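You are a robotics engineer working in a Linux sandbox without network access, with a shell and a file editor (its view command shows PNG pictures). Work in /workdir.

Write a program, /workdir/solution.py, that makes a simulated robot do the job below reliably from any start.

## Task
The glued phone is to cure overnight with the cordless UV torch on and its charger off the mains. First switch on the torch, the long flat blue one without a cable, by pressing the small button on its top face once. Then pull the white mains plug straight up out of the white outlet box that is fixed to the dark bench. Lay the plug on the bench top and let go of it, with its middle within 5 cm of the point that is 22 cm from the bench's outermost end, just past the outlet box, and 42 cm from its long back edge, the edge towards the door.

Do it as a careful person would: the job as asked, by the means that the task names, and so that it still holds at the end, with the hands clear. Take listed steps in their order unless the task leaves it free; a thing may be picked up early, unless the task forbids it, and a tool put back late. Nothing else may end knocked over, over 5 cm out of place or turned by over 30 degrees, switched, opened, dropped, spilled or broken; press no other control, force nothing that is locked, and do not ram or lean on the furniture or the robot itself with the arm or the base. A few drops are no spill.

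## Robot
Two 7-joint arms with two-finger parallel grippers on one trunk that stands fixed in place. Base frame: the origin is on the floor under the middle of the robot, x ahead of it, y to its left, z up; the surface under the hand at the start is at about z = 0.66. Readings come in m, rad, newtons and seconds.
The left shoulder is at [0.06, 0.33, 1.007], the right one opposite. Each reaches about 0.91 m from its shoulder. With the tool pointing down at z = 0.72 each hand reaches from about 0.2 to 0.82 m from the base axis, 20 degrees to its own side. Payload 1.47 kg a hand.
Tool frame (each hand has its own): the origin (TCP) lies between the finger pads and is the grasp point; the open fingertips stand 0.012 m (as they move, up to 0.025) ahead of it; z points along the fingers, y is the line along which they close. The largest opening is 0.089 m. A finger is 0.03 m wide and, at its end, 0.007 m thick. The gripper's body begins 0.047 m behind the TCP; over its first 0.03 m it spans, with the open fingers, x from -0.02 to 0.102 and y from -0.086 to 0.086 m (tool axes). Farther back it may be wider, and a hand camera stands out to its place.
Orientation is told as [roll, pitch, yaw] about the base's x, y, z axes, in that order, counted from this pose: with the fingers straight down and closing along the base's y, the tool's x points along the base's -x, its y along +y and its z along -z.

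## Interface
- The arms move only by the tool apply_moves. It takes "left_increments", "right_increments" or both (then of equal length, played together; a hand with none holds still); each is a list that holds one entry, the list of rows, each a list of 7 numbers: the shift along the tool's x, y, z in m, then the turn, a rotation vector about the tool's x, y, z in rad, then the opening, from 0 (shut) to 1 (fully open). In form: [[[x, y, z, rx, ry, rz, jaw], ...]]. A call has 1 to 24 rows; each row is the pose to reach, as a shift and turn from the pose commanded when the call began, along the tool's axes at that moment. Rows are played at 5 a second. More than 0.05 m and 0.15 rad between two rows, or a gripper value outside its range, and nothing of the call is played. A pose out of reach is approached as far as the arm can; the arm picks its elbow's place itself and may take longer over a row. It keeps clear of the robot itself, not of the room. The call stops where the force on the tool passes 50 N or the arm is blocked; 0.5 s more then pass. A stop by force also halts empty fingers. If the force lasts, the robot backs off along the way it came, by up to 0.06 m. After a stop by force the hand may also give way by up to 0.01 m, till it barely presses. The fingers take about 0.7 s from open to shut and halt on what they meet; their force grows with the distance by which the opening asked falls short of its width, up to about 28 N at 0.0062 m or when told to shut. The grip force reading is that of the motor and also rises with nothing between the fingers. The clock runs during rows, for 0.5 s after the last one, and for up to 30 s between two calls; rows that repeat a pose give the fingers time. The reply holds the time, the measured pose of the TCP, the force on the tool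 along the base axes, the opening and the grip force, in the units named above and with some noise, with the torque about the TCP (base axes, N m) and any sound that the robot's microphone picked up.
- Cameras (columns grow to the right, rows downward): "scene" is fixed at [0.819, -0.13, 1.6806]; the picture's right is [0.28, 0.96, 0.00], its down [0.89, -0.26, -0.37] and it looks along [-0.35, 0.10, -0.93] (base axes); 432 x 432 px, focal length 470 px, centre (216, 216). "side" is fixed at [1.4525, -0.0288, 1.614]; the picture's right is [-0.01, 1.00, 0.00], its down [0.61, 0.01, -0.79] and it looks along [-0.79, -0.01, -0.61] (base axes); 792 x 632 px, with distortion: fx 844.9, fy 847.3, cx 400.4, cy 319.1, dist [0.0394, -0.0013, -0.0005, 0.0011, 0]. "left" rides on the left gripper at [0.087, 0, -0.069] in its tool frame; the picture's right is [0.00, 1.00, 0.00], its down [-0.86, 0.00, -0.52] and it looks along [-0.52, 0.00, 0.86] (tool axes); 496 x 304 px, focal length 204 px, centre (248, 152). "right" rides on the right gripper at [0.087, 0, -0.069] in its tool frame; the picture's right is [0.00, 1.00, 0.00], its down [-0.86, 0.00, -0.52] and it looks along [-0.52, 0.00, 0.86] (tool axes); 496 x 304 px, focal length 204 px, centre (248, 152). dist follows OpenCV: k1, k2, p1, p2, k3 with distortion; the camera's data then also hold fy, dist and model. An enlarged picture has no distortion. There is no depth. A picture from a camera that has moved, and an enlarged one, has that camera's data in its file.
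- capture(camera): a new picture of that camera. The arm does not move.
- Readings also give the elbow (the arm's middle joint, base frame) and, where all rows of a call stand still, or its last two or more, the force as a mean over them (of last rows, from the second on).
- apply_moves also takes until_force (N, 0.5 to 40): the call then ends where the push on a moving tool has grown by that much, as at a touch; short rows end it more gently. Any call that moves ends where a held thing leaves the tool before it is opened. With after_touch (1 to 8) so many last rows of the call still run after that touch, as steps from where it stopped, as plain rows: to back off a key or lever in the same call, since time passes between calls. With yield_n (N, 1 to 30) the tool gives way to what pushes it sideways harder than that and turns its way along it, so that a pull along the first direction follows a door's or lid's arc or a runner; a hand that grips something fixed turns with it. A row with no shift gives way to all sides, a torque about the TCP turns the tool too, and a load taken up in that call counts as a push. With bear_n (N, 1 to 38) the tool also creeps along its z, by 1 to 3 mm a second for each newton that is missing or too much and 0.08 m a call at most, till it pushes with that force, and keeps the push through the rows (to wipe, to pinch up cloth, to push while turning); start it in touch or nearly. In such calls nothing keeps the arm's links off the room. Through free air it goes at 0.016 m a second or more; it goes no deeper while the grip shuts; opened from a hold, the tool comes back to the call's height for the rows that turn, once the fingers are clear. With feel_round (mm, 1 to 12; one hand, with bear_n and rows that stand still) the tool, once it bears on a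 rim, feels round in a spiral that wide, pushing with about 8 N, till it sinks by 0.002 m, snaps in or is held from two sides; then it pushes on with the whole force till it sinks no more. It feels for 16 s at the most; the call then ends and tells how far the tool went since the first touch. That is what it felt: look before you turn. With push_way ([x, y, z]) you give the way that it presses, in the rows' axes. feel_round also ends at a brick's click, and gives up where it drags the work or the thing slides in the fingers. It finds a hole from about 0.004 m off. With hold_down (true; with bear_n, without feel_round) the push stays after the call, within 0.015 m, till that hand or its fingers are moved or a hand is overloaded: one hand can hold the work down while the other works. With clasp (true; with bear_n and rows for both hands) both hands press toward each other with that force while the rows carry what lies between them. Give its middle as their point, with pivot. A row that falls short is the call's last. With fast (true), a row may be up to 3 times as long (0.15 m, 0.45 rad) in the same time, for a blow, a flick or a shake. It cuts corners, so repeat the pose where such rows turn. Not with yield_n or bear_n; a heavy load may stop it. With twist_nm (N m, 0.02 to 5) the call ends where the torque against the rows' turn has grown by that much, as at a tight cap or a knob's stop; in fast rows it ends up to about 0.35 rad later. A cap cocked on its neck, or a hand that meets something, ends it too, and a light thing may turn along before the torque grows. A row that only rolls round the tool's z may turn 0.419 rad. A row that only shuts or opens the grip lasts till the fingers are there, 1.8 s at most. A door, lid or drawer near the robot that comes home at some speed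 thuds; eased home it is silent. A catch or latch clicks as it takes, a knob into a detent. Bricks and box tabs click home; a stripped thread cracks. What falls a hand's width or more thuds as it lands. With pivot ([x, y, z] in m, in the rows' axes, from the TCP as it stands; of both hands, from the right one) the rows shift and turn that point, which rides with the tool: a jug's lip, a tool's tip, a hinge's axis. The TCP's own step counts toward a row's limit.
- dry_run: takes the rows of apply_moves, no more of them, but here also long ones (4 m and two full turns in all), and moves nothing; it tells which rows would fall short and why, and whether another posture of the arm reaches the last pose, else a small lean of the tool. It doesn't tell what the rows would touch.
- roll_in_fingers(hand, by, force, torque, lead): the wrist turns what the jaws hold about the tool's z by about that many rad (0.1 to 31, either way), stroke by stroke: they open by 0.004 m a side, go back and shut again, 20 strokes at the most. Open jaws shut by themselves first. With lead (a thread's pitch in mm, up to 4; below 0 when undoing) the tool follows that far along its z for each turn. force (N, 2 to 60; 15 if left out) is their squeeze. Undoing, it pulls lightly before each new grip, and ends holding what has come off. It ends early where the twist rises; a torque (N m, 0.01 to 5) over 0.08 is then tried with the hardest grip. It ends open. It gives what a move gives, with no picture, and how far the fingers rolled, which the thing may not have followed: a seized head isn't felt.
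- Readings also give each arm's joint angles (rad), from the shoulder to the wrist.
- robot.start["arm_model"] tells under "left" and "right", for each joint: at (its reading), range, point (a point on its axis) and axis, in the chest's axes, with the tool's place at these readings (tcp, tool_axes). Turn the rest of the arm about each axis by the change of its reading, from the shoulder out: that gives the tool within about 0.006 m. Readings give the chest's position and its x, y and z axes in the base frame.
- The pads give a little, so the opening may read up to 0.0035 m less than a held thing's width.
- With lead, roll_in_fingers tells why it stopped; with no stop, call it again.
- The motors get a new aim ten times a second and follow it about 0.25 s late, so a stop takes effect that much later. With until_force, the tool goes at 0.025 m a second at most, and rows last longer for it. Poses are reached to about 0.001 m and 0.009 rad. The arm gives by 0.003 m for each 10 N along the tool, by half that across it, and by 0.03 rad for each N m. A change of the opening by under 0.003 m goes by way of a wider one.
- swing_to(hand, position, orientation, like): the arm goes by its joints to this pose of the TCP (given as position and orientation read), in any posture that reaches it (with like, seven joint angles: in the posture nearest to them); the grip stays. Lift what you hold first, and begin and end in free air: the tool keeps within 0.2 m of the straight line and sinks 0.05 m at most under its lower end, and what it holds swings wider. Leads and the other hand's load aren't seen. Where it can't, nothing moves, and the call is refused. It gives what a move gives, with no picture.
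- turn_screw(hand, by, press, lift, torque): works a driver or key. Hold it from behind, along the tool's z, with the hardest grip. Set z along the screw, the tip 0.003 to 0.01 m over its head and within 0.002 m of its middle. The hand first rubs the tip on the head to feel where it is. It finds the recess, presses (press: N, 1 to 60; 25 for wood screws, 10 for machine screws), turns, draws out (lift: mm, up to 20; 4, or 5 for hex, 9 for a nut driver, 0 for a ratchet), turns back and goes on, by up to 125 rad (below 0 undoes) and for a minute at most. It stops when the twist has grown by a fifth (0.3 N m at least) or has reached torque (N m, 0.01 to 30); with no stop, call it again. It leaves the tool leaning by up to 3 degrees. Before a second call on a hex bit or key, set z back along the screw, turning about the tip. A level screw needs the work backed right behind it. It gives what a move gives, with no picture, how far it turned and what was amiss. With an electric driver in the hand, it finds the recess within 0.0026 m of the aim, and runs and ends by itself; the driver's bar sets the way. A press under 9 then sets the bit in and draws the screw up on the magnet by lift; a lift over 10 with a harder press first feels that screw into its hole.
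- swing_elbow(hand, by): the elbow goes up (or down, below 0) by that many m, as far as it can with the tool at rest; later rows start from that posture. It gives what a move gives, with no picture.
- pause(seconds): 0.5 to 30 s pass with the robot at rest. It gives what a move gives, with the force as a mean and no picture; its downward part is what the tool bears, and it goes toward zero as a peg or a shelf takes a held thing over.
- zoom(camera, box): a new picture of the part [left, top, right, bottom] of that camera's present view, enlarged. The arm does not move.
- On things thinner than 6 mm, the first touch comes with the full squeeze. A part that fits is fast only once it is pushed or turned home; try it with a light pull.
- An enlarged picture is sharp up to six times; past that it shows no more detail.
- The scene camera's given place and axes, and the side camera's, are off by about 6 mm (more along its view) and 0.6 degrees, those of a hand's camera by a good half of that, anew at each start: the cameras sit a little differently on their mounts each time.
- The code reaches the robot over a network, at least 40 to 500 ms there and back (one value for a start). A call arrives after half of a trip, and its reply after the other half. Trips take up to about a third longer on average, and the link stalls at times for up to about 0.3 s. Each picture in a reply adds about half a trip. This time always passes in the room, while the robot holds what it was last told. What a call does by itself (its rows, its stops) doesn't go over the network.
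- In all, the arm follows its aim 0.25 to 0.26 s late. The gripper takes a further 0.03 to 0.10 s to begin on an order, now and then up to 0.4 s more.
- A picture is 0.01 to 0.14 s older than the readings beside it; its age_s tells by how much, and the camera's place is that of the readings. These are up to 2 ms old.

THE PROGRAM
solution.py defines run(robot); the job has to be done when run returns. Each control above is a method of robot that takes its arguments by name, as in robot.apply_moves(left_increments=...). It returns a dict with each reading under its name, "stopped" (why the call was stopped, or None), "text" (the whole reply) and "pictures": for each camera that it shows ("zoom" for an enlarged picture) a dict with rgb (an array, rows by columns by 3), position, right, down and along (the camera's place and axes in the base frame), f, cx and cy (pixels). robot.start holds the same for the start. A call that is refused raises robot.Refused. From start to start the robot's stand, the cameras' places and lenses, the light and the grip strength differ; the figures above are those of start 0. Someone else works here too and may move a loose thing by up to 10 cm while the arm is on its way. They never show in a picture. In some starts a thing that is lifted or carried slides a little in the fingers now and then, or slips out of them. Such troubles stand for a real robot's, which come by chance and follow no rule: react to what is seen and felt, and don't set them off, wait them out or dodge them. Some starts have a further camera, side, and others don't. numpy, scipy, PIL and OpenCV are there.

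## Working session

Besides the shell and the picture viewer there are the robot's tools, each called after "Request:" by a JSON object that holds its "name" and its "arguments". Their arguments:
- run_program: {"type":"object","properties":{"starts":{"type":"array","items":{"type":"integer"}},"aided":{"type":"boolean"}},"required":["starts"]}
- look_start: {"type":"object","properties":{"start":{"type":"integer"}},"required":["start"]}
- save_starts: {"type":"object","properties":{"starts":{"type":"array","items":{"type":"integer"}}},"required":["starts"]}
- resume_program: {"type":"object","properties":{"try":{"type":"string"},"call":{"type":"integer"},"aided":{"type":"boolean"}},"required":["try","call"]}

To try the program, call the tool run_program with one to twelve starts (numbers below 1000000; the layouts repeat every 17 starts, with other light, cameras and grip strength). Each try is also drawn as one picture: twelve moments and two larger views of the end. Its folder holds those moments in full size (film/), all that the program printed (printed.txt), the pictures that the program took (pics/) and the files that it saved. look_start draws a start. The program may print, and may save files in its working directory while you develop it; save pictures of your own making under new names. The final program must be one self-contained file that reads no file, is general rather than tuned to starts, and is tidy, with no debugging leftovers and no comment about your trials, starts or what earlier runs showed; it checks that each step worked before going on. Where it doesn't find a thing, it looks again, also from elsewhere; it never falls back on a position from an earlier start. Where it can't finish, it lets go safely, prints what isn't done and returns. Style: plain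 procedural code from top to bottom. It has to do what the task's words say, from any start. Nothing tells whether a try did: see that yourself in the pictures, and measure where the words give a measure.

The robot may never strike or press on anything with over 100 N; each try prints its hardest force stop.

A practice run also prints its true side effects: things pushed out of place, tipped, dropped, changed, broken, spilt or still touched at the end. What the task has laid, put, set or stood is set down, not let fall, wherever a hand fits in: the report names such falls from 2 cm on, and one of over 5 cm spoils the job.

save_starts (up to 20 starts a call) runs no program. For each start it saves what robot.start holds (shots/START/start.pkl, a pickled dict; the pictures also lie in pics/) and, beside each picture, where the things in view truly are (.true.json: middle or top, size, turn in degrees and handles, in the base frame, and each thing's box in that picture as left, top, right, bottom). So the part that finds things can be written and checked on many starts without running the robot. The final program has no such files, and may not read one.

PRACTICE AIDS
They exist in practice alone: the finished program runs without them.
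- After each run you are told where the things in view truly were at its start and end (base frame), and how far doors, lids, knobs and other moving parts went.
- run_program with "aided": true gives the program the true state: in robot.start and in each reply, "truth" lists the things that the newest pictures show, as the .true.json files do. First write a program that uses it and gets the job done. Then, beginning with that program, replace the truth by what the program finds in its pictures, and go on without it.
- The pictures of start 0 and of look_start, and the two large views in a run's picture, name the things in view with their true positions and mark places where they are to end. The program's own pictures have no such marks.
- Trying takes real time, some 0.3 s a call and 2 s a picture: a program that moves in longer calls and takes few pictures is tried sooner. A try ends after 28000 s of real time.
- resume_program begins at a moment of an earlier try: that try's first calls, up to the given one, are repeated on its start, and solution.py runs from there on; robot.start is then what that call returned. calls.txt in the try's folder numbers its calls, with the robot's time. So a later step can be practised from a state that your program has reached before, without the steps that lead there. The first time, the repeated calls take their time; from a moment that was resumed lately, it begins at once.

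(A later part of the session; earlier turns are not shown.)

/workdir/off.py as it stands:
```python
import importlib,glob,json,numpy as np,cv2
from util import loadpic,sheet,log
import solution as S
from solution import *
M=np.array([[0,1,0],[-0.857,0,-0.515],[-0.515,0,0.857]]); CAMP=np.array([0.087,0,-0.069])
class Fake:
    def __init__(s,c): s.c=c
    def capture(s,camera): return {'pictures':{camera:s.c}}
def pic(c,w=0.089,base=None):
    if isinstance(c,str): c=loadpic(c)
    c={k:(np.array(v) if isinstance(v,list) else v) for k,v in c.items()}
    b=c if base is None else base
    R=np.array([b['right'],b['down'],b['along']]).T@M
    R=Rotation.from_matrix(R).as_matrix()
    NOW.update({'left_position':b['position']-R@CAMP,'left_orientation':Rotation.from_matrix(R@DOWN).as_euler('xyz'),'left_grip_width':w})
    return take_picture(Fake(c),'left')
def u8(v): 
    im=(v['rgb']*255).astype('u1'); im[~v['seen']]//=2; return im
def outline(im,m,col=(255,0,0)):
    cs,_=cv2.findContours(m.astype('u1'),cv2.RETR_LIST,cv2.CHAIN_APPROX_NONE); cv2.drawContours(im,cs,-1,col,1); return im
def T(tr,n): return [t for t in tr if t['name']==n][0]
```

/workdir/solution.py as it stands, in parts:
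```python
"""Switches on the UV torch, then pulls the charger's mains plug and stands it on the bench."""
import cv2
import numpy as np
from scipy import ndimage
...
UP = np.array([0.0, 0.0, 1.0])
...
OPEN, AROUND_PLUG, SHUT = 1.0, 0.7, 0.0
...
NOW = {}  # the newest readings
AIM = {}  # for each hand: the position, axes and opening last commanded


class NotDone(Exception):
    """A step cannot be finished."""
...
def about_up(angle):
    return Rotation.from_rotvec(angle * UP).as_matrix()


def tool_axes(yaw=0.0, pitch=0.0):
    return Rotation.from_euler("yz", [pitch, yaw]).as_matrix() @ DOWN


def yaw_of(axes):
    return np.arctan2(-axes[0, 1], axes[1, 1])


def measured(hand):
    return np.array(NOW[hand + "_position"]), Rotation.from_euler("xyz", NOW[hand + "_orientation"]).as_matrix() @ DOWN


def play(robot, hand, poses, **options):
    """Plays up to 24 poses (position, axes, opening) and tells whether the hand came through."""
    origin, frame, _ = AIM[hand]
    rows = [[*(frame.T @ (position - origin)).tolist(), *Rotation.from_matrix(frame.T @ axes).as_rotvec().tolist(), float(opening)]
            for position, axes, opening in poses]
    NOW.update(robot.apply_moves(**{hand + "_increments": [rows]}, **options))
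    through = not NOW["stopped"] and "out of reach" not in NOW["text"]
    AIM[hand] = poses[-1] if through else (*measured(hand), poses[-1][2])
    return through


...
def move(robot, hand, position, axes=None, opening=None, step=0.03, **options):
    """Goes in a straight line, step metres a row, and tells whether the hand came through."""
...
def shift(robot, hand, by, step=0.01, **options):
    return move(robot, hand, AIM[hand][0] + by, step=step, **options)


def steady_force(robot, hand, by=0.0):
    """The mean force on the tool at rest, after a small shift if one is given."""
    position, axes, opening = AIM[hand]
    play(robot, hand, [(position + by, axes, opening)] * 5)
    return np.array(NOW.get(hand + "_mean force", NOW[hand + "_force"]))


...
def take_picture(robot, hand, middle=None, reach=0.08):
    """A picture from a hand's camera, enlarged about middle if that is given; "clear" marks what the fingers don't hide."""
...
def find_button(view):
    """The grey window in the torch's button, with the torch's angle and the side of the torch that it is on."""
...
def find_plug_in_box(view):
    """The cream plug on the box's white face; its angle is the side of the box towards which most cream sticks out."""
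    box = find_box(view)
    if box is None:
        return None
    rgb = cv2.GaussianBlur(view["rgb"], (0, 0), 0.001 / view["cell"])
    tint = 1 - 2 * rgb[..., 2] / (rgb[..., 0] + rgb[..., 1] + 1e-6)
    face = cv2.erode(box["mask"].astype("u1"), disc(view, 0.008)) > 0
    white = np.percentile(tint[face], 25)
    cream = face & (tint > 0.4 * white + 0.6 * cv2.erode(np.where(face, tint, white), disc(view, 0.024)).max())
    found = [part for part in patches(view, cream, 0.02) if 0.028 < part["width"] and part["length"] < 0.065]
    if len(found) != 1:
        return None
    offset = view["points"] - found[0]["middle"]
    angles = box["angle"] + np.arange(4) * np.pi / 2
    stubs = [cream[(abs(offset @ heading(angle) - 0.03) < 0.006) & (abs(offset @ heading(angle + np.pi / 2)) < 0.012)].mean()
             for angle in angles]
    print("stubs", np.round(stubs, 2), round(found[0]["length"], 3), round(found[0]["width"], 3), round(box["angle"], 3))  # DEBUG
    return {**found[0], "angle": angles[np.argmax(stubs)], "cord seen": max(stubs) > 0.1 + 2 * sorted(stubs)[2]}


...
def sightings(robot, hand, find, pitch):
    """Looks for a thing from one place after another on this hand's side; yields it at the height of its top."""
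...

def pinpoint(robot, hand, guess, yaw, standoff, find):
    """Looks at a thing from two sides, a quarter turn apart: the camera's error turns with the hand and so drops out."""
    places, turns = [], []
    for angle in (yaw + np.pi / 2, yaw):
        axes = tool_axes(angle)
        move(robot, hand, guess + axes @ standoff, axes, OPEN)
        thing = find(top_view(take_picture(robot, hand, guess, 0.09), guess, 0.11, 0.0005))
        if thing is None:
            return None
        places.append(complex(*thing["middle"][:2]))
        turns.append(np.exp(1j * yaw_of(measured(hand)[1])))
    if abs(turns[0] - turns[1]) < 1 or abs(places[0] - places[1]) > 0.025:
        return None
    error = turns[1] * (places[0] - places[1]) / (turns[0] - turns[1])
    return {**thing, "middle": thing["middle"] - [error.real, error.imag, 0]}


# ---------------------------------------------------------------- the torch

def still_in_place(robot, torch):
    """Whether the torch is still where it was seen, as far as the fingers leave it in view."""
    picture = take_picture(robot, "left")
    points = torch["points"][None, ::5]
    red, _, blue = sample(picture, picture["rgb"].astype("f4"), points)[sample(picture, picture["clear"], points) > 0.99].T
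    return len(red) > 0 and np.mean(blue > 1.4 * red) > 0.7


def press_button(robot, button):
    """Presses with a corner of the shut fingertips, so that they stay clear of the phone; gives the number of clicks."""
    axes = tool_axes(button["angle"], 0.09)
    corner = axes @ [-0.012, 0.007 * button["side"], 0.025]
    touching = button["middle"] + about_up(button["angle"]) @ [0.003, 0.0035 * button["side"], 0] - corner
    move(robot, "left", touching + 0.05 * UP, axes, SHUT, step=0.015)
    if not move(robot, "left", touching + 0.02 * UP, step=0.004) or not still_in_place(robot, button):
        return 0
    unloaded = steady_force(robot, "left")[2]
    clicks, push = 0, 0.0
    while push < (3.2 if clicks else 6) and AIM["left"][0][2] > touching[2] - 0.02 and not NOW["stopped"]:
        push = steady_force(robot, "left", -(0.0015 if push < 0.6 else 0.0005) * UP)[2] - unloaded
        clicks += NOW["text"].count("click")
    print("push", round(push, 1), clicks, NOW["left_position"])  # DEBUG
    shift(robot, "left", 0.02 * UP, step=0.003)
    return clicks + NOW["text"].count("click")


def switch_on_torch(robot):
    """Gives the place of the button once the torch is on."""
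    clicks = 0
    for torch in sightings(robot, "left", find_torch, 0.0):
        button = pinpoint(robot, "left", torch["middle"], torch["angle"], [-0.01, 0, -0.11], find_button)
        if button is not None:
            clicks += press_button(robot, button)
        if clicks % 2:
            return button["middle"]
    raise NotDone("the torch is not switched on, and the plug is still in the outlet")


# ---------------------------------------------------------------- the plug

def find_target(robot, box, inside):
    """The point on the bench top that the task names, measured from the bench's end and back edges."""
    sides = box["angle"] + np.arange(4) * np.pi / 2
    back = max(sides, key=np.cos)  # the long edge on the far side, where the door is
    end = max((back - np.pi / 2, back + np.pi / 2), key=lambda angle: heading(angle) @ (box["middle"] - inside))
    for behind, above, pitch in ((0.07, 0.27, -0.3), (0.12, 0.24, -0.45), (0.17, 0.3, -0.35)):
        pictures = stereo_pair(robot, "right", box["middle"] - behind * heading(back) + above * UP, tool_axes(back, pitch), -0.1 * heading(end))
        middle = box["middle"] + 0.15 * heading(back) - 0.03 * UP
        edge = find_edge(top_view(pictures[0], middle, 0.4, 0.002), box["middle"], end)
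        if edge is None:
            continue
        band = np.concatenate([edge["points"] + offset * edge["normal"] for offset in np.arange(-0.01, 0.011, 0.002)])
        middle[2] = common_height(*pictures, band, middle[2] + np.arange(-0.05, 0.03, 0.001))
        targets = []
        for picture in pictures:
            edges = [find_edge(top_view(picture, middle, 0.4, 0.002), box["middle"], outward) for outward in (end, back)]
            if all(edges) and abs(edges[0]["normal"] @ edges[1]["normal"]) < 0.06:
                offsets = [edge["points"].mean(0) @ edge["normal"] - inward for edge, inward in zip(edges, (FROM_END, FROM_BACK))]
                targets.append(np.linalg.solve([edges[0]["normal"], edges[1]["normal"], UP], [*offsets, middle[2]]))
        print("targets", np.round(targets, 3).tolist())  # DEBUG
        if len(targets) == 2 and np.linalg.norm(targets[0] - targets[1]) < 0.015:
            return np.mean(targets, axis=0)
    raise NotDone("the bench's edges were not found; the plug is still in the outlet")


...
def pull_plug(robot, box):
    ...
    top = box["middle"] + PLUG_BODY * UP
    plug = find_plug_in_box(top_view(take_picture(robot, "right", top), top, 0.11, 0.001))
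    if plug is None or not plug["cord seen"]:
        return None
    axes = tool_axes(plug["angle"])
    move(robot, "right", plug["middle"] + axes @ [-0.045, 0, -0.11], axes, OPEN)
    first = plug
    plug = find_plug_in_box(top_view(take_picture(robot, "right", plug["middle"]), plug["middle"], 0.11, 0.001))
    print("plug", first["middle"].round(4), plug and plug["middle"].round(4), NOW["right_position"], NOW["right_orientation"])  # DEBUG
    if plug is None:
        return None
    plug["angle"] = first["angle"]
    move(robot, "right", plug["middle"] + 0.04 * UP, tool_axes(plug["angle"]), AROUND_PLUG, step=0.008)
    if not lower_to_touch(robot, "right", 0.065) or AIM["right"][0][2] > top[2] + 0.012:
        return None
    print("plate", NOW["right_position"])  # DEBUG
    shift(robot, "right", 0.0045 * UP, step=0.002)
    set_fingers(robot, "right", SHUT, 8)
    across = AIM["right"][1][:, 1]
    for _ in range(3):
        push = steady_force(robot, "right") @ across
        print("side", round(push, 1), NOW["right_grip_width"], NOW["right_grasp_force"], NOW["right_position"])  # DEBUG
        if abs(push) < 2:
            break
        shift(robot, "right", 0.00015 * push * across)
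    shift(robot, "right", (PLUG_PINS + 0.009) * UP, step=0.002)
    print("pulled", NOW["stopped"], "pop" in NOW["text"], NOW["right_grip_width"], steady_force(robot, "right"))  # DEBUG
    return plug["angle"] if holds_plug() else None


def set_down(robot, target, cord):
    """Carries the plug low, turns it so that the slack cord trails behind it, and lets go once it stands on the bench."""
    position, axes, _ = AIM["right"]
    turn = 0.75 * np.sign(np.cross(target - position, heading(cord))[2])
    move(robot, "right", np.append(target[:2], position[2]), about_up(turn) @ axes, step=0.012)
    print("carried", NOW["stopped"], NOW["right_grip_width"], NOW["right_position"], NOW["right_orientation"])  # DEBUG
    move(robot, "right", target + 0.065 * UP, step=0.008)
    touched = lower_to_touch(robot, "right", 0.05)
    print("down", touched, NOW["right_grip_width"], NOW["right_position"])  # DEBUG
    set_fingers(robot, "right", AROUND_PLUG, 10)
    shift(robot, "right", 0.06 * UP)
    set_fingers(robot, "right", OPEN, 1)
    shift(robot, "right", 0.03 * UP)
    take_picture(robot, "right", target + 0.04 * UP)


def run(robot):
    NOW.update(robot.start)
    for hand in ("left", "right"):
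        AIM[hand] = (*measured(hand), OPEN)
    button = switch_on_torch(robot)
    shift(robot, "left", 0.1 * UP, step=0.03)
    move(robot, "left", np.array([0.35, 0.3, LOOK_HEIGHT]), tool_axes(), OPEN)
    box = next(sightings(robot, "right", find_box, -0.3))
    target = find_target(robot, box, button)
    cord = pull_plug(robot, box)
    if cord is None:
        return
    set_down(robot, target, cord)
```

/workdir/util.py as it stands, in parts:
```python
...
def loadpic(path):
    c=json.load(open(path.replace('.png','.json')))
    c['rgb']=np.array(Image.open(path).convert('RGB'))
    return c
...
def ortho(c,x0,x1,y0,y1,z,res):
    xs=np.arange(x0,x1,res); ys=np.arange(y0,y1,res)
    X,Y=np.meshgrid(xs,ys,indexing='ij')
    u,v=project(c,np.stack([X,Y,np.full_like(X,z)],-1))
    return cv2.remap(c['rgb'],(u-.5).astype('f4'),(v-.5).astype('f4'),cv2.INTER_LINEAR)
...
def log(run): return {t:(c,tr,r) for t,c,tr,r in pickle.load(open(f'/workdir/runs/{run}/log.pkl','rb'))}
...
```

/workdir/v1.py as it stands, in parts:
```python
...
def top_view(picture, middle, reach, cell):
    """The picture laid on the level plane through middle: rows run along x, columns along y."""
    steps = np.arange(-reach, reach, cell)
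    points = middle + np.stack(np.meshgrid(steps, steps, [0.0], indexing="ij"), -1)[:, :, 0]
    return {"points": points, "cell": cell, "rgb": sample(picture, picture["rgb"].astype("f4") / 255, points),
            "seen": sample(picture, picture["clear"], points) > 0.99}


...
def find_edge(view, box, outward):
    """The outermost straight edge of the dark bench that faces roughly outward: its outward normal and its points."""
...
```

View /workdir/runs/013_start9/film.png

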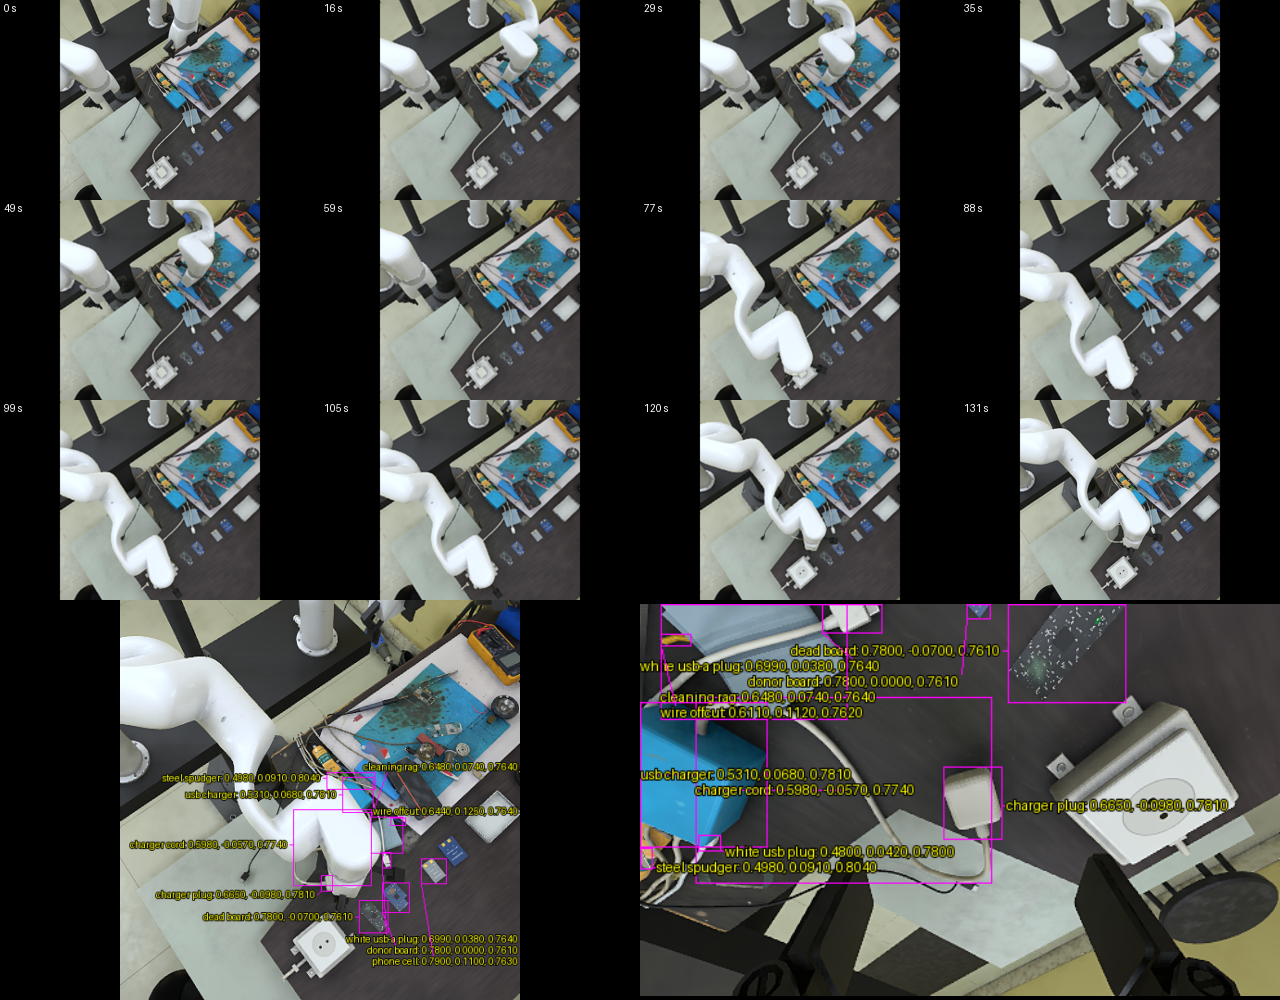

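```bash
cd /workdir && cat > t9.py <<'E'
from off import *
from util import ortho
R=[]
pics=[]
for s in range(12):
    l=log(f'008_start{s}'); pics.append((s,l['corner'][0]))
off={0:(0,0),3:(0,0),6:(0,0),9:(0,0)}
for s in (1,4,7,10,12,14): off[s]=(-.05,-.05)
for s in (2,5,8,11,13,15,16): off[s]=(-.05,0)
for s in (12,13,14,15,16):
    fs=sorted(glob.glob(f'runs/013_start{s}/pics/*right.png')); pics.append((s,loadpic(fs[4])))
for s,c in pics:
    ox,oy=off[s]
    im=ortho(c,1.05+ox,1.15+ox,-0.28+oy,-0.15+oy,0.76,0.001).astype('f4').mean(2)
    p=np.median(im,1); mid=(p[:15].mean()+p[-15:].mean())/2; xe=1.05+0.001*np.argmax(p>mid)-0.0005
    im2=ortho(c,0.85+ox,1.0+ox,-0.35+oy,-0.27+oy,0.76,0.001).astype('f4').mean(2)
    q=np.median(im2,0); mid=(q[:15].mean()+q[-15:].mean())/2; ye=-0.35+0.001*np.argmax(q<mid)-0.0005
    v=top_view(pic(c),np.array([0.9+ox,-0.2+oy,0.76]),0.4,0.002); b=np.array([0.755+ox,-0.2+oy,0.8])
    e=find_edge(v,b,0); k=find_edge(v,b,-np.pi/2)
    R.append((xe,ye,e['points'][:,0].mean()-ox,k['points'][:,1].mean()-oy))
R=np.array(R); print(R.round(3)); print(R.mean(0).round(4),R.std(0).round(4))
E
python t9.py
```

```text
[[ 1.102 -0.312  1.1   -0.31 ]
 [ 1.098 -0.312  1.096 -0.31 ]
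 [ 1.098 -0.306  1.094 -0.304]
 [ 1.102 -0.308  1.1   -0.306]
 [ 1.096 -0.31   1.095 -0.308]
 [ 1.094 -0.306  1.092 -0.304]
 [ 1.098 -0.308  1.096 -0.306]
 [ 1.094 -0.312  1.094 -0.31 ]
 [ 1.09  -0.31   1.088 -0.308]
 [ 1.102 -0.306  1.099 -0.304]
 [ 1.104 -0.31   1.104 -0.309]
 [ 1.094 -0.306  1.092 -0.304]
 [ 1.088 -0.306  1.087 -0.306]
 [ 1.098 -0.308  1.097 -0.306]
 [ 1.104 -0.308  1.098 -0.306]
 [ 1.106 -0.315  1.102 -0.314]
 [ 1.1   -0.308  1.097 -0.306]]
[ 1.0979 -0.3086  1.096  -0.307 ] [0.0046 0.0027 0.0044 0.0027]
```

```bash
cd /workdir && python - <<'E'
s=open('solution.py').read()
def rep(a,b,new):
    global s
    i=s.index(a); j=s.index(b,i); s=s[:i]+new+s[j:]
s=s.replace('''AIM = {}  # for each hand: the position, axes and opening last commanded
''','''AIM = {}  # for each hand: the position, axes and opening last commanded
HEARD = []  # every sound that the microphone has picked up
''')
s=s.replace('''    through = not NOW["stopped"]''','''    HEARD.extend(re.findall(r"\\w+", " ".join(re.findall(r"heard:(.*)", NOW["text"]))))
    if NOW["stopped"] and "changed by as much" not in NOW["stopped"] or "reach" in NOW["text"] or "heard" in NOW["text"]: print("!", NOW["time"], NOW[hand + "_position"], NOW[hand + "_grip_width"], [l[:150] for l in NOW["text"].split("\\n") if not l.startswith(("left", "right_", "right j", "chest", "time"))])  # DEBUG
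    through = not NOW["stopped"]''')
s=s.replace('import cv2\n','import re\n\nimport cv2\n',1)
rep('def pinpoint','# ---------------------------------------------------------------- the torch','''# ---------------------------------------------------------------- the torch

def locate_button(robot, torch):
    """Two looks side by side give the height. The camera's error turns with the hand, so a turned look takes it out."""
    looks = []
    for turn, aside in ((np.pi / 2, -0.03), (np.pi / 2, 0.03), (0.0, 0.0)):
        axes = tool_axes(torch["angle"] + turn)
        move(robot, "left", torch["middle"] + axes @ [-0.01, aside, -0.12], axes, OPEN)
        picture = take_picture(robot, "left", torch["middle"], 0.09)
        button = find_button(top_view(picture, torch["middle"], 0.11, 0.0005))
        if button is None:
            return None
        looks.append((picture["position"], button["middle"] - picture["position"], np.exp(1j * yaw_of(measured("left")[1]))))
    (origin, ray, turned), (beside, other_ray, _), (last, last_ray, straight) = looks
    share, other_share = np.linalg.lstsq(np.transpose([ray, -other_ray]), beside - origin, rcond=None)[0]
    first = (origin + share * ray + beside + other_share * other_ray) / 2
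    second = last + last_ray * (first[2] - last[2]) / last_ray[2]
    if abs(turned - straight) < 1 or np.linalg.norm(first - second) > 0.025 or abs(first[2] - torch["middle"][2]) > 0.035:
        return None
    error = straight * complex(*(first - second)[:2]) / (turned - straight)
    print("button", (second - [error.real, error.imag, 0]).round(4), round(torch["middle"][2], 3))  # DEBUG
    return {**button, "middle": second - [error.real, error.imag, 0]}


''')
s=s.replace('''# ---------------------------------------------------------------- the torch

def still''','def still')
rep('def press_button','# ---------------------------------------------------------------- the plug','''def press_button(robot, button):
    """Presses once, in small steps, with a corner of the shut fingertips, so that they stay clear of the phone."""
    axes = tool_axes(button["angle"], 0.09)
    corner = axes @ [-0.012, 0.007 * button["side"], 0.025]
    touching = button["middle"] + about_up(button["angle"]) @ [0.003, 0.0035 * button["side"], 0] - corner
    clicks = HEARD.count("click")
    move(robot, "left", touching + 0.06 * UP, axes, SHUT, step=0.015)
    unloaded, push = steady_force(robot, "left")[2], 0.0
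    if move(robot, "left", touching + 0.025 * UP, step=0.004, until_force=4) and still_in_place(robot, button):
        while push < (3 if HEARD.count("click") > clicks else 6) and AIM["left"][0][2] > touching[2] - 0.025 and not NOW["stopped"]:
            push = steady_force(robot, "left", -(0.0015 if push < 0.6 else 0.0005) * UP)[2] - unloaded
    print("push", round(push, 1), NOW["left_position"])  # DEBUG
    shift(robot, "left", 0.02 * UP, step=0.003)
    shift(robot, "left", 0.08 * UP, step=0.02)


def switch_on_torch(robot):
    """Each click of the button switches the torch over; gives the button's place once the torch is on."""
    for torch in sightings(robot, "left", find_torch, 0.0):
        button = locate_button(robot, torch)
        if button is not None:
            press_button(robot, button)
            if HEARD.count("click") % 2:
                return button["middle"]
    raise NotDone("the torch is not switched on, and the plug is still in the outlet")


''')
s=s.replace('''    shift(robot, "left", 0.1 * UP, step=0.03)
''','').replace('turn = 0.75 *','turn = 0.95 *')
for tag in ('print("stubs"','print("side"','print("plate"','print("carried"','print("pulled"'):
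    s='\n'.join(l for l in s.split('\n') if tag not in l)
s=s.replace('''first["middle"].round(4), plug and plug["middle"].round(4), NOW["right_position"], NOW["right_orientation"])''','''plug and plug["middle"].round(3))''')
s=s.replace('np.round(targets, 3).tolist())','np.round(targets, 3).tolist()[:1])')
s=s.replace('''or "heard" in NOW["text"]: print''','''or "thud" in NOW["text"]: print''')
open('solution.py','w').write(s)
E
grep -n "the torch$" solution.py
```

```text
310:# ---------------------------------------------------------------- the torch
```

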